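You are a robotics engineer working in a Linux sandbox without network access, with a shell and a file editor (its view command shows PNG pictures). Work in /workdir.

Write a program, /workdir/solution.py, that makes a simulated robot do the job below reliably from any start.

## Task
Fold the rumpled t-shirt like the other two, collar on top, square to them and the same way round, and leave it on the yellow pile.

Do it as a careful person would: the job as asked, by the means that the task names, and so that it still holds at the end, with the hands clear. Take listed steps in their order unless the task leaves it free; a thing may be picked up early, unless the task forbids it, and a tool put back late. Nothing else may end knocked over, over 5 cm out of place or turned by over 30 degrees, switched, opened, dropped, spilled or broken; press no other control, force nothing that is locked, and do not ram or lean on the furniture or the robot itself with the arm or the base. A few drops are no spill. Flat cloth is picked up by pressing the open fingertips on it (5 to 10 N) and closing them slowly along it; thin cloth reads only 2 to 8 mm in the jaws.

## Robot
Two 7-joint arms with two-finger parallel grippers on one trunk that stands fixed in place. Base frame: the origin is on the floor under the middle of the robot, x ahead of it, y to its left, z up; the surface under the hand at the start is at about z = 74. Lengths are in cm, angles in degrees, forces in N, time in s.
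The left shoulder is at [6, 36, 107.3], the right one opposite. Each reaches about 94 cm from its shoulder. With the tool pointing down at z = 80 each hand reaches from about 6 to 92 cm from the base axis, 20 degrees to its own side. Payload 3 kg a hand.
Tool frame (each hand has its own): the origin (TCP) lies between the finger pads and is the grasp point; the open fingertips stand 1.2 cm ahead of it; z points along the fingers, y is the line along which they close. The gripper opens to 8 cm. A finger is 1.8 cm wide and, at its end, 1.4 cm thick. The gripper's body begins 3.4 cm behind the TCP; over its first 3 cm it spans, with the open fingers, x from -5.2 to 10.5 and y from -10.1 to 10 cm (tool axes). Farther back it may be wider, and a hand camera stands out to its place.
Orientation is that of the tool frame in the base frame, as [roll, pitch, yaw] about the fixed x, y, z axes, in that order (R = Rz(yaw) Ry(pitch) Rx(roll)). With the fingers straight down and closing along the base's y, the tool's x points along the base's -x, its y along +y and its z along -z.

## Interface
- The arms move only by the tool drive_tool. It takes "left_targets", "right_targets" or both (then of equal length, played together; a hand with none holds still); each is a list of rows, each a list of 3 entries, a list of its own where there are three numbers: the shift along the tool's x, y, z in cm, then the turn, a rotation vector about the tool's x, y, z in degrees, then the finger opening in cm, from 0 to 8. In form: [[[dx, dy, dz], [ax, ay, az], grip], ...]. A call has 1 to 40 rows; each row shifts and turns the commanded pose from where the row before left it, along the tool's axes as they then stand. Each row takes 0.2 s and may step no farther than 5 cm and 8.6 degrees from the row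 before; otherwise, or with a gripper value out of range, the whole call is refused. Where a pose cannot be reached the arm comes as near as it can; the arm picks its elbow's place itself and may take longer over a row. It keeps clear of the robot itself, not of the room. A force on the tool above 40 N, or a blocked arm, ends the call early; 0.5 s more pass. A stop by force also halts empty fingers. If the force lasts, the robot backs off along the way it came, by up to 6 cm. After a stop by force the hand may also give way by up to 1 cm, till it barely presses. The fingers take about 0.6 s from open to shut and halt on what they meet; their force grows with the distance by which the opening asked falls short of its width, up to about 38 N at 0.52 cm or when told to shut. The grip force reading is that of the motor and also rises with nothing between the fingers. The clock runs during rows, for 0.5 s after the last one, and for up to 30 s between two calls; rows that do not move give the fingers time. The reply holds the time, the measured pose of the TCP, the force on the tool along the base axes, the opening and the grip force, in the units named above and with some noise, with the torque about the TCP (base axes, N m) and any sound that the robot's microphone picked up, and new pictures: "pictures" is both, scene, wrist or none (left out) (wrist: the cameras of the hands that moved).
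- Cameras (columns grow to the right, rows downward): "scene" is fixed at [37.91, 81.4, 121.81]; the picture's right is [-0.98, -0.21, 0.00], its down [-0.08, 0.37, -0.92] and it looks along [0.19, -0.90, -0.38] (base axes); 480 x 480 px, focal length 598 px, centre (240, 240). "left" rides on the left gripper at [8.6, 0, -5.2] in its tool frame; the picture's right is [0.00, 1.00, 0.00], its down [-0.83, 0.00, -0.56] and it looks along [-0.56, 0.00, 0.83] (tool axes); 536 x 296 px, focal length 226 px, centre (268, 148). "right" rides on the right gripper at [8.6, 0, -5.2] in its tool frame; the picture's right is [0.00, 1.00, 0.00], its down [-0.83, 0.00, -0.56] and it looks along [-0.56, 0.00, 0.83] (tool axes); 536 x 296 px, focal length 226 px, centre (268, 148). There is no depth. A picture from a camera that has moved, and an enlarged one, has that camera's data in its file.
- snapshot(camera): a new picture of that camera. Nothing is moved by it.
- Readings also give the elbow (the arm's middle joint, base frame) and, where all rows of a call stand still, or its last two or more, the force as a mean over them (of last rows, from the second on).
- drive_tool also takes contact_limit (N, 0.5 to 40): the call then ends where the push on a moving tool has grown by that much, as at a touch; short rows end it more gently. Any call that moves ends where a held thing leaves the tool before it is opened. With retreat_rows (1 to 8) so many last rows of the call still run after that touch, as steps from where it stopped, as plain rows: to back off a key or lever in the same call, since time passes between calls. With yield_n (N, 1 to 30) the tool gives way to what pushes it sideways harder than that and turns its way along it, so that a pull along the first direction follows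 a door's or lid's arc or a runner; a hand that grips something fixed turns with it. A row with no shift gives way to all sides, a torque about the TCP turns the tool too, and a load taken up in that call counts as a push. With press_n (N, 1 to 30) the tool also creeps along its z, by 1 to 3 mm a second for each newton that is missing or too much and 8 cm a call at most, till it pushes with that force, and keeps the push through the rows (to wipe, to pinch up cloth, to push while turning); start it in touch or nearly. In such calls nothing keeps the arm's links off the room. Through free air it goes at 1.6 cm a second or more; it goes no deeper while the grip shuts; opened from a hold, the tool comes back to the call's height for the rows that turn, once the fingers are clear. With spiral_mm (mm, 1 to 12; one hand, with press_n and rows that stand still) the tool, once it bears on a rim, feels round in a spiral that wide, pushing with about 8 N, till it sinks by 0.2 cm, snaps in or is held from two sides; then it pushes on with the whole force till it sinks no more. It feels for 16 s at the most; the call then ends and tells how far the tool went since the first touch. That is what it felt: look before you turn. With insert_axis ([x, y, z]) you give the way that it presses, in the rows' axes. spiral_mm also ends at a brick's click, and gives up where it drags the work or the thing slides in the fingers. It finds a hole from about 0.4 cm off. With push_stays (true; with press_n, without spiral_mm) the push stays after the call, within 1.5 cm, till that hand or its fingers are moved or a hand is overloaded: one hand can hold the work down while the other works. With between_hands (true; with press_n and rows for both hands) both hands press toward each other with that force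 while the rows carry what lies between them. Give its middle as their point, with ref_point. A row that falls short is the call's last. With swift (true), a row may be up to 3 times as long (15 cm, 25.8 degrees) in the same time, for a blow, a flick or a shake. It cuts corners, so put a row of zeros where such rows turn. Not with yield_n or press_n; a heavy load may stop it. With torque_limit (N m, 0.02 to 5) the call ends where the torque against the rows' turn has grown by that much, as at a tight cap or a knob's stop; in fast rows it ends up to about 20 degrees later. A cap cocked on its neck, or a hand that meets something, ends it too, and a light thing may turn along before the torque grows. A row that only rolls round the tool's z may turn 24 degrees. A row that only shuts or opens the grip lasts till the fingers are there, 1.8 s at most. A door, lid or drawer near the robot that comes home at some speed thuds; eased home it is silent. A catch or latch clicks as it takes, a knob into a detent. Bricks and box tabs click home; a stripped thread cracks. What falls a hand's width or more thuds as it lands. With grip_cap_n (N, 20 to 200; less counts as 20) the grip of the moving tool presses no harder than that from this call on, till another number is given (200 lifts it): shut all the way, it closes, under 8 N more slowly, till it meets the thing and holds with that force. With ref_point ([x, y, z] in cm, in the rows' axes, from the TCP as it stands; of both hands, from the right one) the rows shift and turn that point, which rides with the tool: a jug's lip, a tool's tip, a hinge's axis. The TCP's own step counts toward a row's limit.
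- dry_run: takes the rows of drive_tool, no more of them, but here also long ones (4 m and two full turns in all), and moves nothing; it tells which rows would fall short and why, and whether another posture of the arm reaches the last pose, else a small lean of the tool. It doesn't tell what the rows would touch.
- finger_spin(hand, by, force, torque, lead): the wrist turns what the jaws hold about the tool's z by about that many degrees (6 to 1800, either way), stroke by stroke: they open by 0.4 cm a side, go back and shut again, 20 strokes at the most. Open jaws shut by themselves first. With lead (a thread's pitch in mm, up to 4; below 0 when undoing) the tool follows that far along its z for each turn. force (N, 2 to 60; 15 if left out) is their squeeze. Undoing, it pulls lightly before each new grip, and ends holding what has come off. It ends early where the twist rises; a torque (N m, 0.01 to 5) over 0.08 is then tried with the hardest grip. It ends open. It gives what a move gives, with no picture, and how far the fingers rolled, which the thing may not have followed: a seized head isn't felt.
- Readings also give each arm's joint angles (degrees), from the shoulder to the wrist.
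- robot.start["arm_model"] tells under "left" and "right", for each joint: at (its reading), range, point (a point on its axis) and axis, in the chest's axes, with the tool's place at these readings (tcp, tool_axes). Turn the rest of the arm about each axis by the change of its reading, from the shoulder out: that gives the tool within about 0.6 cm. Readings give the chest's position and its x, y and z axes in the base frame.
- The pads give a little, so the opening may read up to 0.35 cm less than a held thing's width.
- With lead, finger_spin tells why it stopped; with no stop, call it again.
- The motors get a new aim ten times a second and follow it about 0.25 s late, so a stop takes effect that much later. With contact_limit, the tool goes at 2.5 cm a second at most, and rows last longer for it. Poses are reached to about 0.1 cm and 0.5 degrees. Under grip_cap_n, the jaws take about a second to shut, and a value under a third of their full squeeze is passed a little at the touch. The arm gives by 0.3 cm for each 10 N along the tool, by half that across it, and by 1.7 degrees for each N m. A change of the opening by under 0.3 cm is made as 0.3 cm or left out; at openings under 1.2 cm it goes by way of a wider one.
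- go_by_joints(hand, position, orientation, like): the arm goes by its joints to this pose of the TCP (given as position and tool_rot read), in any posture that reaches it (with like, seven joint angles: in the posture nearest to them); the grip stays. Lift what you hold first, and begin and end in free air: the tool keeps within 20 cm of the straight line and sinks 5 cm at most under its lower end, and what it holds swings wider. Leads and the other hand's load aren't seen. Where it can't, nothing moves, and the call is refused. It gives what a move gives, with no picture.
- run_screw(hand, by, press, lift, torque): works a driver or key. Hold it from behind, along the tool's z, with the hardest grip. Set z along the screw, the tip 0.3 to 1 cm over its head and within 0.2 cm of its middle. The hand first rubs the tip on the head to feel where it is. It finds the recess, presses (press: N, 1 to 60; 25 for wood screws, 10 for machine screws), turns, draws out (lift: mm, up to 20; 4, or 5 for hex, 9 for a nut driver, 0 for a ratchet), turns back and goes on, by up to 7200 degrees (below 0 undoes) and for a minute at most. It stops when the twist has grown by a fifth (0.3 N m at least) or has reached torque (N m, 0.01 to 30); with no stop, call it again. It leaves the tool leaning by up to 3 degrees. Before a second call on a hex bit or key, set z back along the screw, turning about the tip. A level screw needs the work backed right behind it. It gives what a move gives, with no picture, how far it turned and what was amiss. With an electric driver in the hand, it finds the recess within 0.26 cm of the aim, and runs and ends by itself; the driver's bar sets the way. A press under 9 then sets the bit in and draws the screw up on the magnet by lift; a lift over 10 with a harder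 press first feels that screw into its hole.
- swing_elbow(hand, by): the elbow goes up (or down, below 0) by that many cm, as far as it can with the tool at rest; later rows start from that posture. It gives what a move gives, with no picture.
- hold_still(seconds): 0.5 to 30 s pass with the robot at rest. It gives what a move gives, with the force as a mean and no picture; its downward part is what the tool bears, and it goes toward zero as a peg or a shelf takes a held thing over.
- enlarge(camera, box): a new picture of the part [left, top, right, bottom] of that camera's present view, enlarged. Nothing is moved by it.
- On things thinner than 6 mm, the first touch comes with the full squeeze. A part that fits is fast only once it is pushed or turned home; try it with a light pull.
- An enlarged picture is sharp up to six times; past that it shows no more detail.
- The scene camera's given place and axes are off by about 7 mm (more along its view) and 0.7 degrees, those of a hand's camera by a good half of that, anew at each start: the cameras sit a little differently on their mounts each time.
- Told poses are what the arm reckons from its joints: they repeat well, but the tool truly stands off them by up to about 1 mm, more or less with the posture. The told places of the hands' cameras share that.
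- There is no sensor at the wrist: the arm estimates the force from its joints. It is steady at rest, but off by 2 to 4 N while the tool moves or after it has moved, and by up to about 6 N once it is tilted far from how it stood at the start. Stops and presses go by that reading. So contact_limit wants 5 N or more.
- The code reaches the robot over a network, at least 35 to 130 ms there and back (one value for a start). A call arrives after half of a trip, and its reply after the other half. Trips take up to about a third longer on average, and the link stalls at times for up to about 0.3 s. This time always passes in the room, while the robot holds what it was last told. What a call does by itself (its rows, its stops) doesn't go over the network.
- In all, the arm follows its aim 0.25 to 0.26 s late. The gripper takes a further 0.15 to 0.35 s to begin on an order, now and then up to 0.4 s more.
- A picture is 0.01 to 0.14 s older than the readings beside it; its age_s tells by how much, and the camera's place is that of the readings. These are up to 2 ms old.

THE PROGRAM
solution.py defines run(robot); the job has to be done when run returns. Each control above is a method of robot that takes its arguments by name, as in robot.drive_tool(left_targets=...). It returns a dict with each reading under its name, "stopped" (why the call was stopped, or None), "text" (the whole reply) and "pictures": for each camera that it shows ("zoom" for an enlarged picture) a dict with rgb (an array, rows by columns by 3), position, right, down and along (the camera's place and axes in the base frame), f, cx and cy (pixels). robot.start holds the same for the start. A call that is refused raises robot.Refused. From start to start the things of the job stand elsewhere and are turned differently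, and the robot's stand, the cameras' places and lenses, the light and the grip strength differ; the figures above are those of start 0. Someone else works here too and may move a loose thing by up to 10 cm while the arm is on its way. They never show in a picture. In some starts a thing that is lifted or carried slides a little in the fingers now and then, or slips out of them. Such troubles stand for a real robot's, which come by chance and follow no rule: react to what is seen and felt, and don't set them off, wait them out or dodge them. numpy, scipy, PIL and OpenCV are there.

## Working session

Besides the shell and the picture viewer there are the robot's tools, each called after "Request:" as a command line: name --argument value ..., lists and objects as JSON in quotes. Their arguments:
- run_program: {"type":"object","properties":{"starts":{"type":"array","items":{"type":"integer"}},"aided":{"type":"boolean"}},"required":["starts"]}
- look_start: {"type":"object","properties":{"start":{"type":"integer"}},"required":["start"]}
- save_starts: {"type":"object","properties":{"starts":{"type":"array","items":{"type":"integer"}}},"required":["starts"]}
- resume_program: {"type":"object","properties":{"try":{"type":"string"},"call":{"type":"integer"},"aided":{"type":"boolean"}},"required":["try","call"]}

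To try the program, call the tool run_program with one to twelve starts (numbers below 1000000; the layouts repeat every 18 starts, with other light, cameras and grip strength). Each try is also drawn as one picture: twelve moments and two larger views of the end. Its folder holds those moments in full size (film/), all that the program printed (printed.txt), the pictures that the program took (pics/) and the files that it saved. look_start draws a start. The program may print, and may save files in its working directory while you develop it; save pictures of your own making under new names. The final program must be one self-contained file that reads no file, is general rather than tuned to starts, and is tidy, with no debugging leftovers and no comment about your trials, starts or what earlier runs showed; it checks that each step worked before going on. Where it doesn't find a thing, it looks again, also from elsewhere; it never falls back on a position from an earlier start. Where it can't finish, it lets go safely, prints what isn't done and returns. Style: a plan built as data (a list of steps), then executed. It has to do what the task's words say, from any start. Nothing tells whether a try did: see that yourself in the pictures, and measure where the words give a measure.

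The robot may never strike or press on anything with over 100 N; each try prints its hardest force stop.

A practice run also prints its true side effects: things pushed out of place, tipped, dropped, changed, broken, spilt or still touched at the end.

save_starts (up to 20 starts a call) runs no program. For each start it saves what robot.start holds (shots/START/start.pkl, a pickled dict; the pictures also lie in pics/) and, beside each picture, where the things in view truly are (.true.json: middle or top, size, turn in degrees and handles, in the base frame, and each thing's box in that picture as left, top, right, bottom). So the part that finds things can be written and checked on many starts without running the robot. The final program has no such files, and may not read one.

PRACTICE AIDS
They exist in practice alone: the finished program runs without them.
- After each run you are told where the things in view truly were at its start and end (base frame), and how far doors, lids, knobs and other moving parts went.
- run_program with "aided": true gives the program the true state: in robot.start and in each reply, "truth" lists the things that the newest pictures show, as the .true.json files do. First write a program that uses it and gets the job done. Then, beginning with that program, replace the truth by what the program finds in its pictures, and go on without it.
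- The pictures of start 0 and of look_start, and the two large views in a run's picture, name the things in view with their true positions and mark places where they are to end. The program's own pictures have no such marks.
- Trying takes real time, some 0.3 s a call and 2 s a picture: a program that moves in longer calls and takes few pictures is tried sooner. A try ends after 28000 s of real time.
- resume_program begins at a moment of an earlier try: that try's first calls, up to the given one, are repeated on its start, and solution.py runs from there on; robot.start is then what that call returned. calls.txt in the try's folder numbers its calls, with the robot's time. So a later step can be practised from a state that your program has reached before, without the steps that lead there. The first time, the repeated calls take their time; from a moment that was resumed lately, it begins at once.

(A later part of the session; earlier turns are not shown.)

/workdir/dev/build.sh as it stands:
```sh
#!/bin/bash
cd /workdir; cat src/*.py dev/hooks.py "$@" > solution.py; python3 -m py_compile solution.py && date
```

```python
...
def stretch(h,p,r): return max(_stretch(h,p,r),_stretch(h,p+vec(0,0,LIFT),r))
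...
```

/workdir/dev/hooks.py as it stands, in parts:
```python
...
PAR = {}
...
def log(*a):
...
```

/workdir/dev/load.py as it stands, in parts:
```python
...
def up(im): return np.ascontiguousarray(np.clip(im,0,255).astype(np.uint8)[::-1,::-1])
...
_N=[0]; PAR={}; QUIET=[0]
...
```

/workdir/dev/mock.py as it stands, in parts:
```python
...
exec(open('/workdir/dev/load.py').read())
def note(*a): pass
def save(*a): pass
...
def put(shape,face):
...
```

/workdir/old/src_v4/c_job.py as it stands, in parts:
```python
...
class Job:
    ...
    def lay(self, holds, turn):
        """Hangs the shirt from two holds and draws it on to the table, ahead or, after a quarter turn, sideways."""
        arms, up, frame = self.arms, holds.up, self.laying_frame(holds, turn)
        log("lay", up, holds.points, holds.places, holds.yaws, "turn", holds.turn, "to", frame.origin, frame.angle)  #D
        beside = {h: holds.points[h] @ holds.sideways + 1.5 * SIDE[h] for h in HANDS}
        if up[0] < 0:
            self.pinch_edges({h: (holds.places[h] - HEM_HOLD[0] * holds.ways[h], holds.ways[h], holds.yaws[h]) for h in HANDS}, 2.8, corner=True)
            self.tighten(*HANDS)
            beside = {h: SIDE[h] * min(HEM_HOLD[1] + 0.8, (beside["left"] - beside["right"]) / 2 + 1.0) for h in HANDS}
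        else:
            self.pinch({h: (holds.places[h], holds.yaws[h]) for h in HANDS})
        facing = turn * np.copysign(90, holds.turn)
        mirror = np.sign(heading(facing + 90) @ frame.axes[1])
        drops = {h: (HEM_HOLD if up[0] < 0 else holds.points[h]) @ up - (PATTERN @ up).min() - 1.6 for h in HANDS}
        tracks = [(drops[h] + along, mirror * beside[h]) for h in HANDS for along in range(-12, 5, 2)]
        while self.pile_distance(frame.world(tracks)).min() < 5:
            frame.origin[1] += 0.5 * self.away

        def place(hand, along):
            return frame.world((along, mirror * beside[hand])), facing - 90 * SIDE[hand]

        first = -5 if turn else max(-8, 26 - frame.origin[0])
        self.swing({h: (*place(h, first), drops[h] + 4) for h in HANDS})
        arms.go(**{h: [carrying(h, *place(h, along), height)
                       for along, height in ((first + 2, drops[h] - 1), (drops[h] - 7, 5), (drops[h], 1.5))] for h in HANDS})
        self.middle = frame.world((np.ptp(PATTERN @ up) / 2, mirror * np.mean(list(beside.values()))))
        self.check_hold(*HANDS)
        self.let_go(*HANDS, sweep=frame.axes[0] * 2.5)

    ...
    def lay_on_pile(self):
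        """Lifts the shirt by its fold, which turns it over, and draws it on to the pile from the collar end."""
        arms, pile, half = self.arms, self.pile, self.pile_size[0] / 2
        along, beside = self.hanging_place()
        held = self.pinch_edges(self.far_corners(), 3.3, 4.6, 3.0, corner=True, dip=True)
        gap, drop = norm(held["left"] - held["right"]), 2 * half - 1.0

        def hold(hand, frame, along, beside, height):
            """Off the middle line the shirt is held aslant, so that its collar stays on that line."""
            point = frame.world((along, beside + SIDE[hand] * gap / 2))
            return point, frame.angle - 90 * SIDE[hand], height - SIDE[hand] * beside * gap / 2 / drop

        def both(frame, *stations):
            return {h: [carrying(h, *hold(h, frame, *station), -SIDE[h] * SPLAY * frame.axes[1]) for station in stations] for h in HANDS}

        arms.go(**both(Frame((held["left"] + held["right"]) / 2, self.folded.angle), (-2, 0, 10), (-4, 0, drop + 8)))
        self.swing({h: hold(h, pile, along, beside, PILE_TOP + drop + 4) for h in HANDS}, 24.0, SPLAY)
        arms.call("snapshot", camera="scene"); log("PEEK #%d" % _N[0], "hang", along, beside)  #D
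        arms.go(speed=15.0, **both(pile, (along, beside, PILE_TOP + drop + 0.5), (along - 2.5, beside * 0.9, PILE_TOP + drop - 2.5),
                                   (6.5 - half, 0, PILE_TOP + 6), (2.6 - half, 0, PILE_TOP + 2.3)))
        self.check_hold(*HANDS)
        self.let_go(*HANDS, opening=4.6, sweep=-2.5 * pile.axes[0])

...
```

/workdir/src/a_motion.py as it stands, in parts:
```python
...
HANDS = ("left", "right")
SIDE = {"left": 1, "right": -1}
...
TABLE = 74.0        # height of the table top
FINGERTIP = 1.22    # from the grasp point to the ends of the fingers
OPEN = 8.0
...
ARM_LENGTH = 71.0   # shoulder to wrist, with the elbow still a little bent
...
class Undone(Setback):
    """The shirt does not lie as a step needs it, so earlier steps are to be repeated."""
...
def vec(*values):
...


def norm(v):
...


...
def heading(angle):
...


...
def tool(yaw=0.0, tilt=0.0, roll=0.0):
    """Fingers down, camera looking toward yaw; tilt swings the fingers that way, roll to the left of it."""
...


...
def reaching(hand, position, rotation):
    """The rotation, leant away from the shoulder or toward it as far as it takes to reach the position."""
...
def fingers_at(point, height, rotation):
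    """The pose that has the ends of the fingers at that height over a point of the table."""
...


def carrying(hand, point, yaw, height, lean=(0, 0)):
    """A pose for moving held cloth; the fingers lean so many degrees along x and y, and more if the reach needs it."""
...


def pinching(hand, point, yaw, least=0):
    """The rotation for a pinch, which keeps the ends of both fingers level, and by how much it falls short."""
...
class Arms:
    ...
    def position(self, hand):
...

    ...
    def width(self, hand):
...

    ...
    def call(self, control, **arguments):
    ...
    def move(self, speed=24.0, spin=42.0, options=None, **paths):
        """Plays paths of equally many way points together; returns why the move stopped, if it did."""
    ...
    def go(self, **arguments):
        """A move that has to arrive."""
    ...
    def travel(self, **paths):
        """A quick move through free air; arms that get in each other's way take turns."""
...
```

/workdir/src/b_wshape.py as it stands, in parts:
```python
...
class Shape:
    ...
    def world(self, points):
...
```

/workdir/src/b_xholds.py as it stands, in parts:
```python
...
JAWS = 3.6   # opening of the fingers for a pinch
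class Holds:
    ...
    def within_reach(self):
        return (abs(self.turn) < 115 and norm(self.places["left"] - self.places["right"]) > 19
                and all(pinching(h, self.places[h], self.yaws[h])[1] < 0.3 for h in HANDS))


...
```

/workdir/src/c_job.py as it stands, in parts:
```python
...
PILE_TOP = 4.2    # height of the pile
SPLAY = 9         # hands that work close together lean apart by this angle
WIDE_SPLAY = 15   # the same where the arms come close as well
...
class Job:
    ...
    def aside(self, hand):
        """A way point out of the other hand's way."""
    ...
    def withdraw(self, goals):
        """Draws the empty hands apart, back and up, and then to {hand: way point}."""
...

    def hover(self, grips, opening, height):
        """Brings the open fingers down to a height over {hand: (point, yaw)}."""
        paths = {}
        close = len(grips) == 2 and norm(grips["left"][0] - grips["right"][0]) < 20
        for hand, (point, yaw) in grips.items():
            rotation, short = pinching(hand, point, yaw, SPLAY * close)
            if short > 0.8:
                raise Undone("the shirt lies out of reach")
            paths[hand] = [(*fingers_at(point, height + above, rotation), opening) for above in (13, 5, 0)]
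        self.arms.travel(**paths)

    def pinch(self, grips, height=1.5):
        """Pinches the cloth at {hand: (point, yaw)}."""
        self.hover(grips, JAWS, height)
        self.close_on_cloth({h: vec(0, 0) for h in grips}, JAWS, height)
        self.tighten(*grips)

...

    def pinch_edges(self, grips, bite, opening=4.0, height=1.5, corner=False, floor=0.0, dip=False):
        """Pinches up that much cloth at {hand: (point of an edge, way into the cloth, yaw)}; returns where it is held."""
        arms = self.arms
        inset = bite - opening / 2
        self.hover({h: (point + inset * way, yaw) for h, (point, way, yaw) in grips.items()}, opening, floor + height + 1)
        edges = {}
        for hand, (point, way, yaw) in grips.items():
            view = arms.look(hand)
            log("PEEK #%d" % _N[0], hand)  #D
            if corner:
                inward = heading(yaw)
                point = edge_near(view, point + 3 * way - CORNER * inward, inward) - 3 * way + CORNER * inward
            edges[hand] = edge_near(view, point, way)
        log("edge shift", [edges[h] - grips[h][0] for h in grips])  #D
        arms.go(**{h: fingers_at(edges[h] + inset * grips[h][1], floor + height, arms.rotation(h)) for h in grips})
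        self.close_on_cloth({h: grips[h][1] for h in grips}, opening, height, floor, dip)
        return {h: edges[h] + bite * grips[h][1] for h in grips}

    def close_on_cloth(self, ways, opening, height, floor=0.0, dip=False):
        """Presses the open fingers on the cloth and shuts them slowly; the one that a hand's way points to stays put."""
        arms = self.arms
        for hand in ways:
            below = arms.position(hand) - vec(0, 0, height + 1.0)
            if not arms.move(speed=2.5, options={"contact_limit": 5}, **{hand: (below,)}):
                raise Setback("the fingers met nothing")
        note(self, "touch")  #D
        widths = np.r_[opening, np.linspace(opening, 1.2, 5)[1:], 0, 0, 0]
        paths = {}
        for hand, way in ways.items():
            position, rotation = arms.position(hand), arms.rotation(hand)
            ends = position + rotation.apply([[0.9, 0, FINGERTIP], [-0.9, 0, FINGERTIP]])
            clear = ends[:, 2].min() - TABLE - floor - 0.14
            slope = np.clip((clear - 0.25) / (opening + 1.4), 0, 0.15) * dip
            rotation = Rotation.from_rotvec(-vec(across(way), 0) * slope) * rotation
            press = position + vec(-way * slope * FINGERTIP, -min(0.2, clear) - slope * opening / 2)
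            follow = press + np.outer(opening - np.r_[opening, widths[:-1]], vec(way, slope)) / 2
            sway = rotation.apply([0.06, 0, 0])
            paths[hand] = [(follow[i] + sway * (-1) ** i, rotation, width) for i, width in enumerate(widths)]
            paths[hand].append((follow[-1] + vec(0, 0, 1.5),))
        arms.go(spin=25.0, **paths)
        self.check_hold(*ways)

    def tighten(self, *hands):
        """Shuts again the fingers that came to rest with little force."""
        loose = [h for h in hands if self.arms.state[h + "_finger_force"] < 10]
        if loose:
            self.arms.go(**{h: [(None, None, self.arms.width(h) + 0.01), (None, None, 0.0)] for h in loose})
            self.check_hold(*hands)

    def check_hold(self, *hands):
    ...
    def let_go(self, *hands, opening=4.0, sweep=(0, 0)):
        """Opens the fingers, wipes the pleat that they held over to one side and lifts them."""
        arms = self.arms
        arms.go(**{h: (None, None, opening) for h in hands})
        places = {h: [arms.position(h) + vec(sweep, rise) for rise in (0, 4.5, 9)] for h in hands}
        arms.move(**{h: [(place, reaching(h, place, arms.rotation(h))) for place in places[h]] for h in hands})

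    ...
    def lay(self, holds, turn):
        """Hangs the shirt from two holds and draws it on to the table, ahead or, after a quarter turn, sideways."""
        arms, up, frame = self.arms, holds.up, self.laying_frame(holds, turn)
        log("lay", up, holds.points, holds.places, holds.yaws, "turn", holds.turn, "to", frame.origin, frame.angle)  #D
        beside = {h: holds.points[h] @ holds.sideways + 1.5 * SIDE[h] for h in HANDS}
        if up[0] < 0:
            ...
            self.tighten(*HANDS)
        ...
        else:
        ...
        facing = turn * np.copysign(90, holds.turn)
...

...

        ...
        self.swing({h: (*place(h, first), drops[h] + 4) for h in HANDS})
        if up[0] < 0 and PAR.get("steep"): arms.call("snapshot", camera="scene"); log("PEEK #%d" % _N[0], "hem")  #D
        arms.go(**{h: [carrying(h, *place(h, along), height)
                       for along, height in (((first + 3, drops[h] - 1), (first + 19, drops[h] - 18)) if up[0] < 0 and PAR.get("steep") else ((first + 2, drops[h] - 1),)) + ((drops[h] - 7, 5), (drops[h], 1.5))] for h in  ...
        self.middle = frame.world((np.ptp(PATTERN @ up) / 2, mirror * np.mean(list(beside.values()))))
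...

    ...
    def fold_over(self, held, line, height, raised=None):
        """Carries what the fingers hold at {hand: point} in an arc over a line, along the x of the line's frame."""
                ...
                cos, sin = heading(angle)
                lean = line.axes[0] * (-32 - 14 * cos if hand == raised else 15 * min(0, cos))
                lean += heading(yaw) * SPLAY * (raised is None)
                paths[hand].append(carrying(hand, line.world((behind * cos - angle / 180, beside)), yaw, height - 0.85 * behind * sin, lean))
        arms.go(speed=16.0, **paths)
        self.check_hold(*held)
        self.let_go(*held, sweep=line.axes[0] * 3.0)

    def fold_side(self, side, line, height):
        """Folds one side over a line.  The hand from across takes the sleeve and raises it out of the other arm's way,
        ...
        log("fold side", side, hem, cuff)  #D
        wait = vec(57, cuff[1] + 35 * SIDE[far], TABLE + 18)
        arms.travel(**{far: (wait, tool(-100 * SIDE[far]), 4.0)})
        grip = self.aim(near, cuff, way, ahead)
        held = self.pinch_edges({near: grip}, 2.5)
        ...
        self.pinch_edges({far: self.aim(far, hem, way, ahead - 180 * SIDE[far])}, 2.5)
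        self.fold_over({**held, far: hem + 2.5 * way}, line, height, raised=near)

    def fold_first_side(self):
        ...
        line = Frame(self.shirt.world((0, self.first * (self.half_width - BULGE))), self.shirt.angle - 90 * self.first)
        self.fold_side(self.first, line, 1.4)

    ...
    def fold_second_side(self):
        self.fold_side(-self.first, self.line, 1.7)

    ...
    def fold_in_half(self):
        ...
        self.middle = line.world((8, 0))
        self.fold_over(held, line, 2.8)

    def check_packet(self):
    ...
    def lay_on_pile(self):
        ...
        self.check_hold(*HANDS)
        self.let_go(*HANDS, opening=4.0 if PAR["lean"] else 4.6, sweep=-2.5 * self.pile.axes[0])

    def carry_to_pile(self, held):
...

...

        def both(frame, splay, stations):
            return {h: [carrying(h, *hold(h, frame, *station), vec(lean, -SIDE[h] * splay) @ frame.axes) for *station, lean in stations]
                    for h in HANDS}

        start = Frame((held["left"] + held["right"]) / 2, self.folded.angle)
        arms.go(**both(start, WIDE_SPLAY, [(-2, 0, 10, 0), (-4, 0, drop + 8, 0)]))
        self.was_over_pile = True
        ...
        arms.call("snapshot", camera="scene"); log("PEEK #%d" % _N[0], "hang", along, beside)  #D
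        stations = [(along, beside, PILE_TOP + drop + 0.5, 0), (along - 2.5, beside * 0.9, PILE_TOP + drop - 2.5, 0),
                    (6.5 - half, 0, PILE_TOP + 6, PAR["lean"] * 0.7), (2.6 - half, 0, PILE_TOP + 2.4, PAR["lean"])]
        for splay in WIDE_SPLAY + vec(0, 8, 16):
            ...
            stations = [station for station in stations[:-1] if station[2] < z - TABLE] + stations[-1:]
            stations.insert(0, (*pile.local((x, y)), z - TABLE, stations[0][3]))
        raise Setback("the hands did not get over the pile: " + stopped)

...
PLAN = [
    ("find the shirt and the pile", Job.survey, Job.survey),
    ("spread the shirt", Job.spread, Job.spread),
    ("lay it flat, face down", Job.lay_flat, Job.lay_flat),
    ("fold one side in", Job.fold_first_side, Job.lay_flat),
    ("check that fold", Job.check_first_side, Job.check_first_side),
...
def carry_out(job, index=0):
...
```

View /workdir/view/m.png

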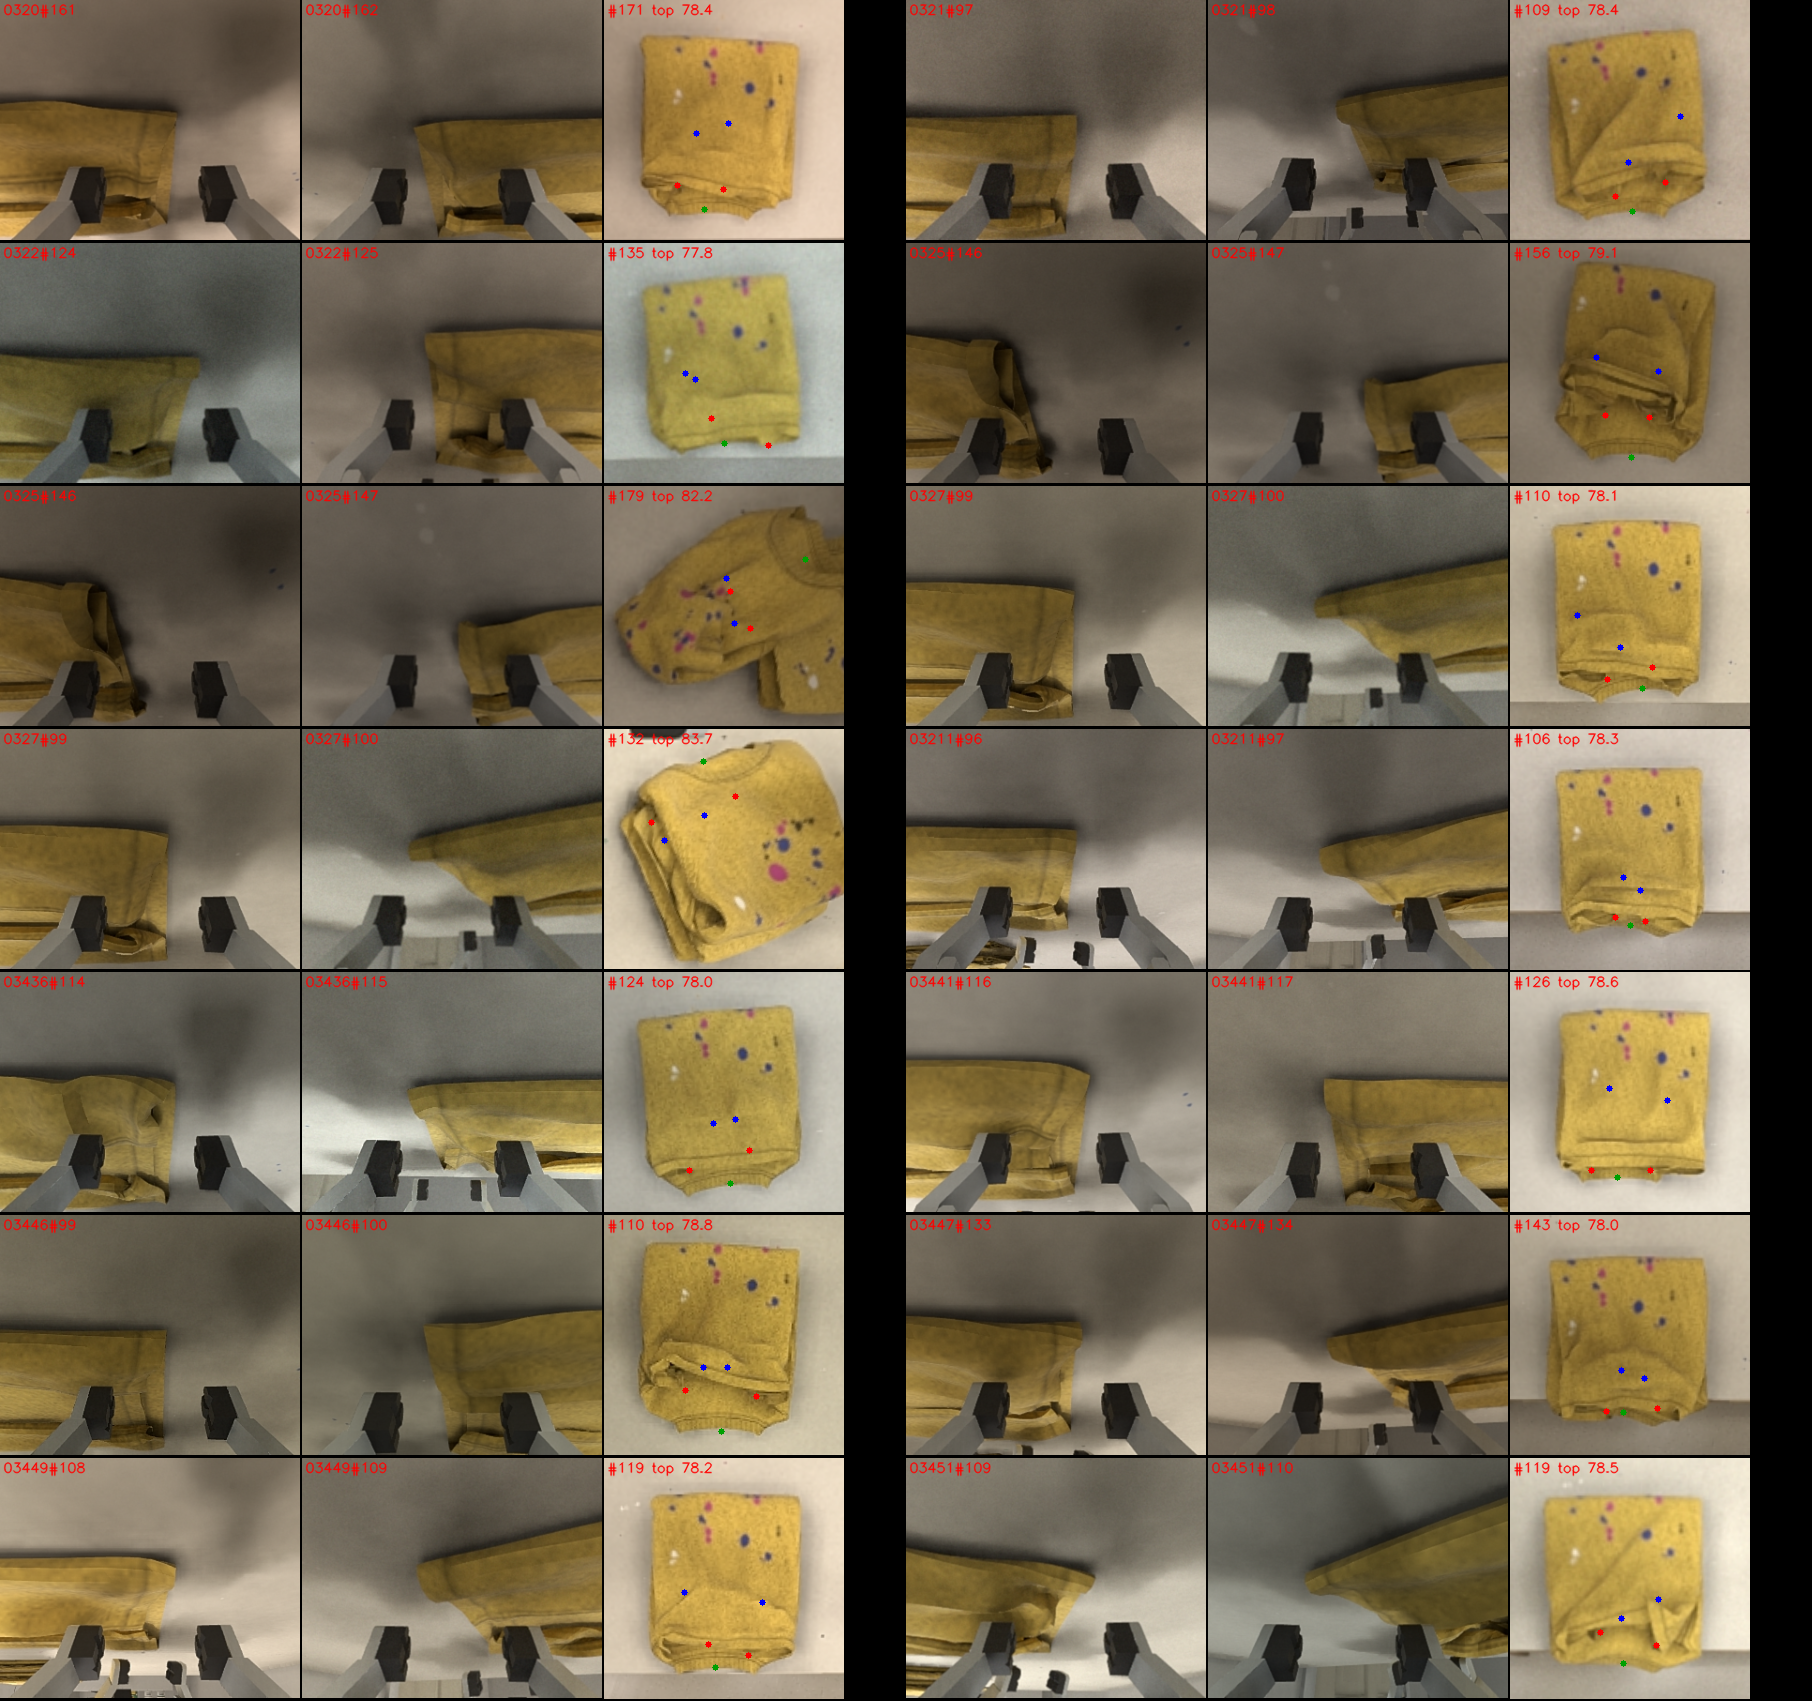

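```bash
cd /workdir; cp -r src old/src_v5; python3 - <<'EOF'
import re
p='/workdir/src/c_job.py'; s=open(p).read()
def rep(a,b):
    global s
    assert s.count(a)==1,(s.count(a),a)
    s=s.replace(a,b)
rep('''    def hover(self, grips, opening, height):
        """Brings the open fingers down to a height over {hand: (point, yaw)}."""
        paths = {}
        close = len(grips) == 2 and norm(grips["left"][0] - grips["right"][0]) < 20
        for hand, (point, yaw) in grips.items():
            rotation, short = pinching(hand, point, yaw, SPLAY * close)
            if short > 0.8:
                raise Undone("the shirt lies out of reach")
            paths[hand] = [(*fingers_at(point, height + above, rotation), opening) for above in (13, 5, 0)]
        self.arms.travel(**paths)
''','''    @staticmethod
    def over(grips, opening, heights):
        """Way points for the open fingers at some heights over {hand: (point, yaw)}."""
        paths = {}
        close = len(grips) == 2 and norm(grips["left"][0] - grips["right"][0]) < 20
        for hand, (point, yaw) in grips.items():
            rotation, short = pinching(hand, point, yaw, SPLAY * close)
            if short > 0.8:
                raise Undone("the shirt lies out of reach")
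            paths[hand] = [(*fingers_at(point, height, rotation), opening) for height in heights]
        return paths
''')
rep('''        self.hover(grips, JAWS, height)
''','''        self.arms.travel(**self.over(grips, JAWS, height + vec(13, 5, 0)))
''')
rep('''height=1.5, corner=False, floor=0.0, dip=False):''','''height=1.5, corner=False, dip=False):''')
rep('''        self.hover({h: (point + inset * way, yaw) for h, (point, way, yaw) in grips.items()}, opening, floor + height + 1)
''','''        arms.travel(**self.over({h: (point + inset * way, yaw) for h, (point, way, yaw) in grips.items()}, opening, height + vec(14, 6, 1)))
''')
rep('''        arms.go(**{h: fingers_at(edges[h] + inset * grips[h][1], floor + height, arms.rotation(h)) for h in grips})
        self.close_on_cloth({h: grips[h][1] for h in grips}, opening, height, floor, dip)
''','''        arms.go(**self.over({h: (edges[h] + inset * way, yaw) for h, (_, way, yaw) in grips.items()}, opening, [height]))
        self.close_on_cloth({h: grips[h][1] for h in grips}, opening, height, dip)
''')
rep('''def close_on_cloth(self, ways, opening, height, floor=0.0, dip=False):
        """Presses the open fingers on the cloth and shuts them slowly; the one that a hand's way points to stays put."""''',
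'''def close_on_cloth(self, ways, opening, height, dip=False):
        """Presses the open fingers on the cloth and shuts them slowly.  The finger that a hand's way points to stays put;
        the other one dips to the table if it is to catch a thick edge."""''')
rep('''- TABLE - floor - 0.14
            slope = np.clip((clear - 0.25) / (opening + 1.4), 0, 0.15) * dip
''','''- TABLE - 0.14
            spare = (ARM_LENGTH + 0.8 - stretch(hand, position, rotation)) / 21
            slope = max(0, min((clear - 0.25) / (opening + 1.4), 0.15, spare)) * dip
''')
rep('''        if up[0] < 0 and PAR.get("steep"): arms.call("snapshot", camera="scene"); log("PEEK #%d" % _N[0], "hem")  #D
''','')
rep('''for along, height in (((first + 3, drops[h] - 1), (first + 19, drops[h] - 18)) if up[0] < 0 and PAR.get("steep") else ((first + 2, drops[h] - 1),)) + ((drops[h] - 7, 5), (drops[h], 1.5))] for h in HANDS})''',
'''for along, height in ((first + 2, drops[h] - 1), (drops[h] - 7, 5), (drops[h], 1.5))] for h in HANDS})''')
rep('''                lean = line.axes[0] * (-32 - 14 * cos if hand == raised else 15 * min(0, cos))
                lean += heading(yaw) * SPLAY * (raised is None)
''','''                lean = line.axes[0] * (-32 - 14 * cos) * (hand == raised) + heading(yaw) * WIDE_SPLAY * (raised is None)
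                if raised is None: lean += line.axes[0] * PAR["lean"] * min(0, cos)  #D
''')
rep('''        self.check_hold(*held)
        self.let_go(*held, sweep=line.axes[0] * 3.0)
''','''        self.check_hold(*held)
''')
rep('''        wait = vec(57, cuff[1] + 35 * SIDE[far], TABLE + 18)
        arms.travel(**{far: (wait, tool(-100 * SIDE[far]), 4.0)})
''','''        wait = vec(57, cuff[1] + 35 * SIDE[far], TABLE + 18), tool(-100 * SIDE[far]), 4.0
        arms.travel(**{far: wait})
''')
rep('''        self.fold_over({**held, far: hem + 2.5 * way}, line, height, raised=near)
''','''        self.fold_over({**held, far: hem + 2.5 * way - 0.8 * self.shirt.axes[0]}, line, 1.5, raised=near)
        self.let_go(far, sweep=3 * way)
        arms.travel(**{far: wait})
        arms.move(**{near: carrying(near, line.world((-behind - 1, beside)), ahead, height)})
        peek(self, "sleeve", near)  #D
        self.let_go(near, sweep=3 * way)
''')
rep('self.fold_side(self.first, line, 1.4)','self.fold_side(self.first, line, 1.9)')
rep('self.fold_side(-self.first, self.line, 1.7)','self.fold_side(-self.first, self.line, 2.5)')
rep('''        self.fold_over(held, line, 2.8)
''','''        peek(self, "half0", *HANDS)  #D
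        self.fold_over(held, line, 2.8)
        peek(self, "half1", *HANDS)  #D
        self.let_go(*HANDS, sweep=3.5 * line.axes[0])
''')
rep('''        places = {h: [arms.position(h) + vec(sweep, rise)''','''        if sys._getframe(1).f_code.co_name == "fold_in_half": peek(self, "half2", *hands)  #D
        places = {h: [arms.position(h) + vec(sweep, rise)''')
rep('''opening=4.0 if PAR["lean"] else 4.6, sweep''','''opening=4.6, sweep''')
rep('''vec(lean, -SIDE[h] * splay) @ frame.axes) for *station, lean in stations]
                    for h in HANDS}''','''-SIDE[h] * splay * frame.axes[1]) for station in stations] for h in HANDS}''')
rep('[(-2, 0, 10, 0), (-4, 0, drop + 8, 0)]','[(-2, 0, 10), (-4, 0, drop + 8)]')
rep('''drop + 0.5, 0), (along - 2.5, beside * 0.9, PILE_TOP + drop - 2.5, 0),
                    (6.5 - half, 0, PILE_TOP + 6, PAR["lean"] * 0.7), (2.6 - half, 0, PILE_TOP + 2.4, PAR["lean"])]''',
'''drop + 0.5), (along - 2.5, beside * 0.9, PILE_TOP + drop - 2.5),
                    (6.5 - half, 0, PILE_TOP + 6), (2.6 - half, 0, PILE_TOP + 2.4)]''')
rep('z - TABLE, stations[0][3]))','z - TABLE))')
open(p,'w').write(s)
p='/workdir/src/b_xholds.py'; s=open(p).read()
rep('abs(self.turn) < 115','abs(self.turn) < 104')
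open(p,'w').write(s)
EOF
cat >> dev/hooks.py <<'EOF'
import sys
def peek(job, tag, *hands):
    for h in hands:
        job.arms.call("snapshot", camera=h); log("GLIMPSE #%d" % _N[0], tag, h)
EOF
sed -i 's/^def note(\*a): pass/def note(*a): pass\ndef peek(*a): pass/' dev/mock.py
for l in 0 3 7 11 15; do echo "== $l"; Q=1 LEAN=15 timeout 100 python3 dev/mock.py $l 2>&1 | tail -8 | cut -c1-220; done; sed -n 25,36p runs/034_start52/log.txt | cut -c1-200
```

```text
== 0
sim time 204
== 3
sim time 206
== 7
sim time 189
== 11
sim time 189
== 15
sim time 169
   hold #24 t 39.50 l [42.15, 38.06, 97.97] Fz-0.3 w8.0 g0.0 r [45.79, -6.06, 127.0] Fz-0.5 w0.28 g2.5
   TRUE #25 [[44.9, -12.6, 98.1], [44.6, -9.6, 124.1], [47.2, -9.2, 94.3], [37.4, -2.9, 78.3]] neck [51.3, -7.7, 84.5] open 0.12 top 126.30
length 49.25
   hold #26 t 42.30 l [45.97, 7.92, 94.05] Fz0.3 w8.0 g0.0 r [45.87, -29.03, 99.7] Fz-0.8 w0.28 g2.6
   TRUE #27 [[42.9, -23.5, 75.2], [45.0, -32.2, 96.3], [46.7, -18.8, 74.1], [37.7, -2.5, 74.1]] neck [49.9, -2.1, 74.2] open 0.34 top 99.00
LOW #27
   touch #29 t 45.80 l [52.91, -0.77, 75.59] Fz2.6 w3.63 g0.2 r [45.87, -29.01, 99.7] Fz0.7 w0.28 g2.4
   hold #30 t 48.10 l [52.86, -0.65, 76.78] Fz-1.1 w0.52 g14.9 r [45.88, -29.01, 99.69] Fz0.7 w0.28 g2.3
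   hold #31 t 51.50 l [40.0, 23.82, 109.2] Fz-0.8 w0.51 g14.9 r [39.98, -23.89, 109.21] Fz-1.4 w0.0 g17.4
SETBACK #31 Setback('the right hand does not hold the shirt')
STEP spread the shirt #37 63.40
   TRUE #39 [[46.3, 10.6, 76.5], [36.5, 2.3, 74.2], [52.9, 1.3, 74.7], [51.0, 1.3, 77.3]] neck [52.4, -1.0, 81.0] open 0.21 top 83.90
```

```bash
cd /workdir; sed -n 8,24p runs/034_start52/log.txt | grep -E "hold|touch" | cut -c1-160; python3 - <<'EOF'
import glob,re
before=[]
for f in glob.glob('/workdir/runs/03[24]_*/log.txt'):
    L=[l for l in open(f) if re.match(r'\s+(hold|touch)',l)]
    for a,b,c in zip(L,L[1:],L[2:]):
        if 'touch' in a and 'hold' in b and 'hold' in c and int(re.search(r'#(\d+)',c)[1])==int(re.search(r'#(\d+)',b)[1])+1:
            pb=re.findall(r'\[([^\]]*)\] Fz\S+ w(\S+) g(\S+)',b); pc=re.findall(r'\[([^\]]*)\] Fz\S+ w(\S+) g(\S+)',c)
            for x,y in zip(pb,pc):
                if abs(eval(x[0])[2]-eval(y[0])[2])<.3 and float(x[1])<1 and float(x[2])<10 and eval(x[0])[2]<85: before.append((float(x[2]),float(y[2]),x[1],y[1]))
print(len(before)); print(sorted(b[1] for b in before))
EOF
cat > dev/e19.py <<'EOF'
def pat(job):
    arms, pile = job.arms, job.pile
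    hand = "right"
    for u, v in ((3, 0), (-7, 0), (3, 0)):
        point = pile.world((u, v))
        rot = reaching(hand, vec(point, TABLE + 10), tool(pile.angle))
        arms.travel(**{hand: (*fingers_at(point, PILE_TOP + 6.5, rot), 6.0)})
        arms.move(speed=2.5, options={"contact_limit": 6}, **{hand: fingers_at(point, PILE_TOP + 0.5, rot)})
        log("PAT", u, v, arms.position(hand)[2] - FINGERTIP - TABLE - PILE_TOP)
        arms.go(**{hand: fingers_at(point, PILE_TOP + 6.5, rot)})
    side = pile.world((0, 27))
    job.withdraw({"right": job.aside("right"), "left": (vec(side, TABLE + 25), tool(pile.angle - 90, 40), OPEN)})
    arms.call("snapshot", camera="scene"); log("PEEK #%d" % _N[0], "pat")
    peek(job, "side", "left")

def run(robot):
    global SETBACKS
    SETBACKS = 6
    h = int(abs(robot.start["left_position"][1] * 100 + robot.start["right_position"][0] * 100))
    PAR.update(until=260, no_retry=True, lean=15 * (h % 2))
    log("PAR", PAR)
    PLAN.insert(-1, ("pat", pat, Job.return_pile))
    try:
        carry_out(Job(robot))
    except Exception:
        log(traceback.format_exc())
EOF
```

```text
   touch #9 t 12.10 l [58.08, 26.58, 76.44] Fz3.5 w3.16 g0.2 r [61.01, -40.2, 94.9] Fz0.4 w8.0 g0.0
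   hold #10 t 14.50 l [58.08, 26.46, 77.61] Fz-0.1 w0.39 g5.4 r [61.04, -40.2, 94.91] Fz0.4 w8.0 g0.0
   hold #11 t 15.90 l [58.08, 26.46, 77.62] Fz0.0 w0.31 g22.3 r [61.03, -40.19, 94.91] Fz0.4 w8.0 g0.1
   hold #13 t 19.70 l [45.97, 6.27, 127.14] Fz0.4 w0.28 g21.9 r [41.99, -38.0, 98.03] Fz1.8 w8.0 g0.0
   hold #15 t 22.80 l [45.93, 28.94, 87.22] Fz0.7 w0.28 g21.7 r [45.93, -7.99, 94.03] Fz0.8 w8.0 g0.2
   touch #18 t 25.70 l [46.05, 29.0, 87.2] Fz0.2 w0.28 g21.8 r [51.49, -0.55, 75.65] Fz2.9 w3.16 g0.0
   hold #19 t 28.10 l [46.07, 29.0, 87.19] Fz0.2 w0.28 g21.4 r [51.42, -0.59, 76.85] Fz-1.8 w0.28 g2.4
   hold #20 t 33.90 l [46.06, 29.0, 87.19] Fz0.0 w0.28 g22.5 r [51.44, -0.58, 76.87] Fz-1.7 w0.28 g2.9
74
[2.9, 2.9, 3.1, 3.3, 3.8, 5.6, 5.6, 6.0, 8.2, 8.6, 9.0, 9.2, 9.7, 18.0, 21.1, 21.1, 21.2, 21.6, 21.6, 21.9, 21.9, 22.2, 22.3, 23.0, 23.0, 23.1, 23.3, 23.4, 23.5, 27.6, 27.8, 27.8, 28.9, 28.9, 28.9, 28.9, 29.2, 29.2, 29.9, 29.9, 30.0, 30.1, 30.1, 30.2, 30.9, 30.9, 30.9, 31.0, 31.1, 33.2, 33.2, 34.7, 34.7, 34.7, 37.7, 38.1, 38.1, 38.2, 38.6, 38.7, 39.1, 39.5, 40.5, 40.9, 41.0, 41.2, 41.2, 41.2, 41.3, 41.6, 41.6, 41.8, 42.7, 43.4]
```

```bash
cd /workdir; python3 - <<'EOF'
p='/workdir/src/c_job.py'; s=open(p).read()
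a='''        loose = [h for h in hands if self.arms.state[h + "_finger_force"] < 10]
        if loose:
            self.arms.go(**{h: [(None, None, self.arms.width(h) + 0.01), (None, None, 0.0)] for h in loose})
            self.check_hold(*hands)
'''
b='''        for least in (10, 5):
            loose = [h for h in hands if self.arms.state[h + "_finger_force"] < least]
            if loose:
                self.arms.go(**{h: [(None, None, self.arms.width(h) + 0.01), (None, None, 0.0)] for h in loose})
                self.check_hold(*hands)
'''
assert a in s; open(p,'w').write(s.replace(a,b))
EOF
dev/build.sh dev/e19.py
```

```text
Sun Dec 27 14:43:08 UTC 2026
```

Request:
run_program --starts '[54,55,56,57,58,60,61,63,64,68,69,71]' --aided true

```text
start 54: the program ran to its end; ended at 313 s after 197 calls; force stops 0; side effects: none; picture: runs/035_start54/film.png
truly, at the start (base frame, cm): yellow pile top [52.2, -29.4, 78.0], turned -122.0 degrees; yellow t-shirt middle [70.3, 33.3, 76.2], its own corners (two of the hem, then the upper outer ends) [[75.0, 36.3, 74.3], [69.9, 32.7, 74.2], [66.2, 39.0, 74.1], [76.2, 22.5, 74.2]], the middle of its top edge [66.2, 29.2, 74.2], 22% lying open; yellow pile middle [51.5, -29.6, 77.1], turned -121.0 degrees; folded yellow t-shirt middle [52.4, -29.3, 75.0], turned -123.0 degrees
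truly, at the end (base frame, cm): yellow t-shirt middle [49.8, -28.0, 79.5], its own corners (two of the hem, then the upper outer ends) [[57.7, -25.8, 78.3], [54.5, -34.5, 78.5], [54.5, -27.7, 79.9], [55.0, -21.5, 80.8]], the middle of its top edge [61.1, -35.7, 78.3], 30% lying open; yellow pile middle [51.5, -29.6, 77.1], turned -121.0 degrees; folded yellow t-shirt middle [52.4, -29.3, 75.0], turned -123.0 degrees

start 55: the program ran to its end; ended at 251 s after 160 calls; force stops 0; side effects: none; picture: runs/035_start55/film.png
truly, at the start (base frame, cm): yellow pile top [55.3, -21.4, 78.0], turned -63.0 degrees; yellow t-shirt middle [68.4, 38.2, 76.2], its own corners (two of the hem, then the upper outer ends) [[72.7, 41.8, 74.3], [68.1, 37.6, 74.2], [63.6, 43.4, 74.1], [75.5, 28.2, 74.2]], the middle of its top edge [64.8, 33.7, 74.2], 22% lying open; yellow pile middle [55.0, -22.1, 77.1], turned -61.0 degrees; folded yellow t-shirt middle [55.7, -21.6, 75.0], turned -64.0 degrees
truly, at the end (base frame, cm): yellow pile top [55.3, -21.4, 78.0], turned -63.0 degrees; yellow t-shirt middle [53.6, -22.6, 79.4], its own corners (two of the hem, then the upper outer ends) [[57.1, -16.5, 78.7], [61.7, -24.0, 78.6], [57.5, -16.8, 79.3], [59.6, -22.3, 78.4]], the middle of its top edge [66.5, -18.0, 77.5], 31% lying open; yellow pile middle [55.0, -22.1, 77.1], turned -61.0 degrees; folded yellow t-shirt middle [55.7, -21.6, 75.0], turned -64.0 degrees

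start 56: the program ran to its end; ended at 267 s after 163 calls; force stops 0; side effects: none; picture: runs/035_start56/film.png
truly, at the start (base frame, cm): yellow pile top [64.2, -37.7, 78.0], turned -59.0 degrees; yellow t-shirt middle [70.8, 23.4, 76.2], its own corners (two of the hem, then the upper outer ends) [[75.8, 25.9, 74.3], [70.4, 22.9, 74.2], [67.3, 29.5, 74.1], [75.6, 12.1, 74.2]], the middle of its top edge [66.3, 19.8, 74.2], 22% lying open; yellow pile middle [64.0, -38.3, 77.1], turned -57.0 degrees; folded yellow t-shirt middle [64.5, -37.8, 75.0], turned -60.0 degrees
truly, at the end (base frame, cm): yellow pile top [64.2, -37.7, 78.0], turned -58.0 degrees; yellow t-shirt middle [62.5, -39.5, 79.4], its own corners (two of the hem, then the upper outer ends) [[65.9, -33.9, 78.5], [71.5, -41.9, 79.5], [63.9, -33.7, 79.7], [67.9, -34.7, 78.3]], the middle of its top edge [75.4, -34.2, 78.1], 32% lying open; yellow pile middle [64.0, -38.3, 77.1], turned -57.0 degrees; folded yellow t-shirt middle [64.5, -37.8, 75.0], turned -60.0 degrees

start 57: the program ran to its end; ended at 99 s after 75 calls; force stops 1, the hardest at 40 N; side effects: smock on the floor; picture: runs/035_start57/film.png
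truly, at the start (base frame, cm): yellow pile top [57.1, -65.8, 78.0], turned -65.0 degrees; yellow t-shirt middle [67.7, -5.4, 76.2], its own corners (two of the hem, then the upper outer ends) [[72.1, -2.0, 74.3], [67.4, -6.1, 74.2], [63.2, -0.1, 74.1], [74.5, -15.7, 74.1]], the middle of its top edge [64.0, -9.8, 74.2], 22% lying open
truly, at the end (base frame, cm): yellow pile top [57.1, -65.8, 78.0], turned -65.0 degrees; yellow t-shirt middle [47.7, 34.8, 1.7], its own corners (two of the hem, then the upper outer ends) [[43.3, 16.4, 0.2], [50.1, 29.0, 0.1], [54.7, 44.9, 0.1], [42.4, 20.3, 0.1]], the middle of its top edge [49.8, 40.6, 0.2], 33% lying open; yellow pile middle [56.9, -66.5, 77.1], turned -63.0 degrees; folded yellow t-shirt middle [57.5, -66.0, 75.0], turned -66.0 degrees
Not done: spread the shirt, lay it flat, face down, fold one side in, check that fold, fold the other side in, check the width, fold it in half, check the size, have the pile within reach, lay the shirt on the pile, check how it lies, pat, have the pile in its place (a move did not arrive: out of reach).

start 58: the program ran to its end; ended at 302 s after 176 calls; force stops 0; side effects: none; picture: runs/035_start58/film.png
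truly, at the start (base frame, cm): yellow pile top [60.9, -35.5, 78.0], turned -63.0 degrees; yellow t-shirt middle [74.3, 27.4, 76.2], its own corners (two of the hem, then the upper outer ends) [[79.3, 29.7, 74.3], [73.9, 26.8, 74.2], [70.9, 33.5, 74.1], [78.9, 15.9, 74.1]], the middle of its top edge [69.8, 23.8, 74.2], 22% lying open; yellow pile middle [60.7, -36.2, 77.1], turned -61.0 degrees; folded yellow t-shirt middle [61.3, -35.7, 75.0], turned -64.0 degrees
truly, at the end (base frame, cm): yellow t-shirt middle [69.4, 0.2, 75.1], its own corners (two of the hem, then the upper outer ends) [[54.1, 8.0, 74.3], [71.1, 25.1, 74.2], [56.9, 5.7, 76.0], [65.9, -17.9, 75.4]], the middle of its top edge [69.6, -13.8, 75.3], 51% lying open; yellow pile middle [60.7, -36.2, 77.1], turned -61.0 degrees; folded yellow t-shirt middle [61.3, -35.7, 75.0], turned -64.0 degrees
time

start 60: the program ran to its end; ended at 268 s after 166 calls; force stops 0; side effects: none; picture: runs/035_start60/film.png
truly, at the start (base frame, cm): yellow pile top [58.0, -18.0, 78.0], turned -107.0 degrees; yellow t-shirt middle [73.0, 36.1, 76.2], its own corners (two of the hem, then the upper outer ends) [[78.3, 37.9, 74.3], [72.5, 35.5, 74.2], [70.3, 42.5, 74.1], [76.3, 24.2, 74.1]], the middle of its top edge [68.1, 33.0, 74.2], 22% lying open; yellow pile middle [57.4, -18.3, 77.1], turned -106.0 degrees; folded yellow t-shirt middle [58.4, -18.2, 75.0], turned -109.0 degrees
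truly, at the end (base frame, cm): yellow pile top [58.0, -18.0, 78.0], turned -107.0 degrees; yellow t-shirt middle [55.5, -17.0, 79.5], its own corners (two of the hem, then the upper outer ends) [[64.3, -12.7, 79.0], [61.9, -23.2, 79.1], [56.0, -18.2, 79.4], [60.5, -13.8, 79.2]], the middle of its top edge [67.1, -20.9, 78.3], 27% lying open; yellow pile middle [57.4, -18.3, 77.1], turned -106.0 degrees; folded yellow t-shirt middle [58.4, -18.2, 75.0], turned -109.0 degrees

start 61: the program ran to its end; ended at 253 s after 158 calls; force stops 0; side effects: none; picture: runs/035_start61/film.png
truly, at the start (base frame, cm): yellow pile top [61.6, -19.3, 78.0], turned -67.0 degrees; yellow t-shirt middle [74.5, 48.4, 76.2], its own corners (two of the hem, then the upper outer ends) [[79.4, 51.0, 74.3], [74.1, 47.8, 74.2], [70.9, 54.5, 74.1], [79.4, 37.2, 74.1]], the middle of its top edge [70.0, 44.7, 74.2], 22% lying open; yellow pile middle [61.3, -19.9, 77.1], turned -66.0 degrees; folded yellow t-shirt middle [62.1, -19.3, 75.0], turned -69.0 degrees
truly, at the end (base frame, cm): yellow pile top [61.6, -19.3, 78.0], turned -67.0 degrees; yellow t-shirt middle [59.2, -21.0, 79.5], its own corners (two of the hem, then the upper outer ends) [[62.2, -13.5, 78.6], [68.7, -24.3, 78.6], [61.6, -14.7, 79.5], [65.3, -19.6, 78.9]], the middle of its top edge [71.8, -17.0, 78.3], 30% lying open; yellow pile middle [61.3, -19.9, 77.1], turned -66.0 degrees; folded yellow t-shirt middle [62.1, -19.3, 75.0], turned -69.0 degrees

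start 63: the program ran to its end; ended at 268 s after 155 calls; force stops 0; side effects: none; picture: runs/035_start63/film.png
truly, at the start (base frame, cm): yellow pile top [66.2, -30.8, 78.0], turned -87.0 degrees; yellow t-shirt middle [76.0, 33.2, 76.2], its own corners (two of the hem, then the upper outer ends) [[81.3, 34.8, 74.3], [75.5, 32.7, 74.2], [73.6, 39.8, 74.1], [78.7, 21.2, 74.2]], the middle of its top edge [70.9, 30.3, 74.2], 22% lying open; yellow pile middle [65.7, -31.3, 77.1], turned -85.0 degrees; folded yellow t-shirt middle [66.9, -30.6, 75.0], turned -88.0 degrees
truly, at the end (base frame, cm): yellow pile top [66.2, -30.8, 78.0], turned -87.0 degrees; yellow t-shirt middle [66.9, 9.9, 74.7], its own corners (two of the hem, then the upper outer ends) [[62.2, 3.8, 74.3], [73.7, -11.7, 74.6], [49.3, -4.1, 74.5], [75.2, 30.5, 74.1]], the middle of its top edge [56.6, 20.1, 74.2], 65% lying open; yellow pile middle [65.7, -31.3, 77.1], turned -85.0 degrees; folded yellow t-shirt middle [66.9, -30.6, 75.0], turned -88.0 degrees
time

start 64: the program ran to its end; ended at 405 s after 249 calls; force stops 0; side effects: none; picture: runs/035_start64/film.png
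truly, at the start (base frame, cm): yellow pile top [58.1, -43.2, 78.0], turned -87.0 degrees; yellow t-shirt middle [67.7, 16.2, 76.2], its own corners (two of the hem, then the upper outer ends) [[73.3, 16.4, 74.3], [67.1, 15.8, 74.2], [67.0, 23.2, 74.1], [67.4, 3.9, 74.2]], the middle of its top edge [62.1, 14.7, 74.2], 22% lying open; yellow pile middle [57.6, -43.7, 77.1], turned -86.0 degrees; folded yellow t-shirt middle [58.8, -43.0, 75.0], turned -89.0 degrees
truly, at the end (base frame, cm): yellow t-shirt middle [55.2, -43.6, 80.1], its own corners (two of the hem, then the upper outer ends) [[61.6, -34.6, 78.3], [59.3, -46.3, 78.3], [57.6, -48.9, 80.3], [56.7, -42.1, 79.8]], the middle of its top edge [66.5, -43.0, 78.3], 28% lying open; yellow pile middle [57.6, -43.7, 77.1], turned -86.0 degrees; folded yellow t-shirt middle [58.8, -43.0, 75.0], turned -89.0 degrees
time

start 68: the program ran to its end; ended at 272 s after 157 calls; force stops 0; side effects: none; picture: runs/035_start68/film.png
truly, at the start (base frame, cm): yellow pile top [48.3, -18.0, 78.0], turned -70.0 degrees; yellow t-shirt middle [64.1, 38.1, 76.2], its own corners (two of the hem, then the upper outer ends) [[68.9, 40.9, 74.3], [63.8, 37.5, 74.2], [60.2, 44.0, 74.1], [69.6, 27.1, 74.1]], the middle of its top edge [59.9, 34.2, 74.2], 22% lying open; yellow pile middle [48.0, -18.6, 77.1], turned -69.0 degrees; folded yellow t-shirt middle [48.8, -17.8, 75.0], turned -72.0 degrees
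truly, at the end (base frame, cm): yellow pile top [48.3, -18.0, 78.0], turned -70.0 degrees; yellow t-shirt middle [46.7, 16.3, 74.6], its own corners (two of the hem, then the upper outer ends) [[68.9, 29.5, 75.4], [68.6, 0.0, 74.8], [34.0, -2.9, 76.4], [33.0, 31.6, 75.9]], the middle of its top edge [28.6, 16.6, 74.2], 86% lying open; yellow pile middle [48.0, -18.6, 77.1], turned -69.0 degrees; folded yellow t-shirt middle [48.8, -17.8, 75.0], turned -72.0 degrees
time

start 69: the program ran to its end; ended at 276 s after 169 calls; force stops 0; side effects: none; picture: runs/035_start69/film.png
truly, at the start (base frame, cm): yellow pile top [66.1, -33.2, 78.0], turned -99.0 degrees; yellow t-shirt middle [81.4, 20.5, 76.2], its own corners (two of the hem, then the upper outer ends) [[86.7, 22.1, 74.3], [80.9, 20.0, 74.2], [78.9, 27.1, 74.1], [84.2, 8.5, 74.1]], the middle of its top edge [76.3, 17.6, 74.2], 22% lying open; yellow pile middle [65.5, -33.6, 77.1], turned -98.0 degrees; folded yellow t-shirt middle [66.5, -34.0, 75.0], turned -100.0 degrees
truly, at the end (base frame, cm): yellow pile top [66.1, -33.2, 78.0], turned -99.0 degrees; yellow t-shirt middle [63.4, -32.5, 79.5], its own corners (two of the hem, then the upper outer ends) [[69.9, -25.6, 78.8], [67.9, -38.7, 78.3], [69.2, -32.8, 78.8], [70.9, -31.6, 79.0]], the middle of its top edge [75.0, -34.3, 78.3], 30% lying open; yellow pile middle [65.5, -33.6, 77.1], turned -98.0 degrees; folded yellow t-shirt middle [66.5, -34.0, 75.0], turned -100.0 degrees

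start 71: the program ran to its end; ended at 414 s after 217 calls; force stops 0; side effects: none; picture: runs/035_start71/film.png
truly, at the start (base frame, cm): yellow pile top [67.6, -30.8, 78.0], turned -88.0 degrees; yellow t-shirt middle [76.8, 22.6, 76.2], its own corners (two of the hem, then the upper outer ends) [[82.1, 24.4, 74.3], [76.4, 22.1, 74.2], [74.3, 29.2, 74.1], [79.9, 10.7, 74.2]], the middle of its top edge [71.9, 19.7, 74.2], 22% lying open; yellow pile middle [67.1, -31.2, 77.1], turned -86.0 degrees; folded yellow t-shirt middle [68.4, -30.6, 75.0], turned -89.0 degrees
truly, at the end (base frame, cm): yellow pile top [67.6, -30.8, 78.0], turned -88.0 degrees; yellow t-shirt middle [65.2, -30.9, 79.5], its own corners (two of the hem, then the upper outer ends) [[71.5, -26.0, 78.7], [72.0, -37.0, 78.5], [70.7, -30.9, 80.0], [70.0, -32.0, 78.9]], the middle of its top edge [77.6, -29.7, 78.4], 31% lying open; yellow pile middle [67.1, -31.2, 77.1], turned -86.0 degrees; folded yellow t-shirt middle [68.4, -30.6, 75.0], turned -89.0 degrees
time
```

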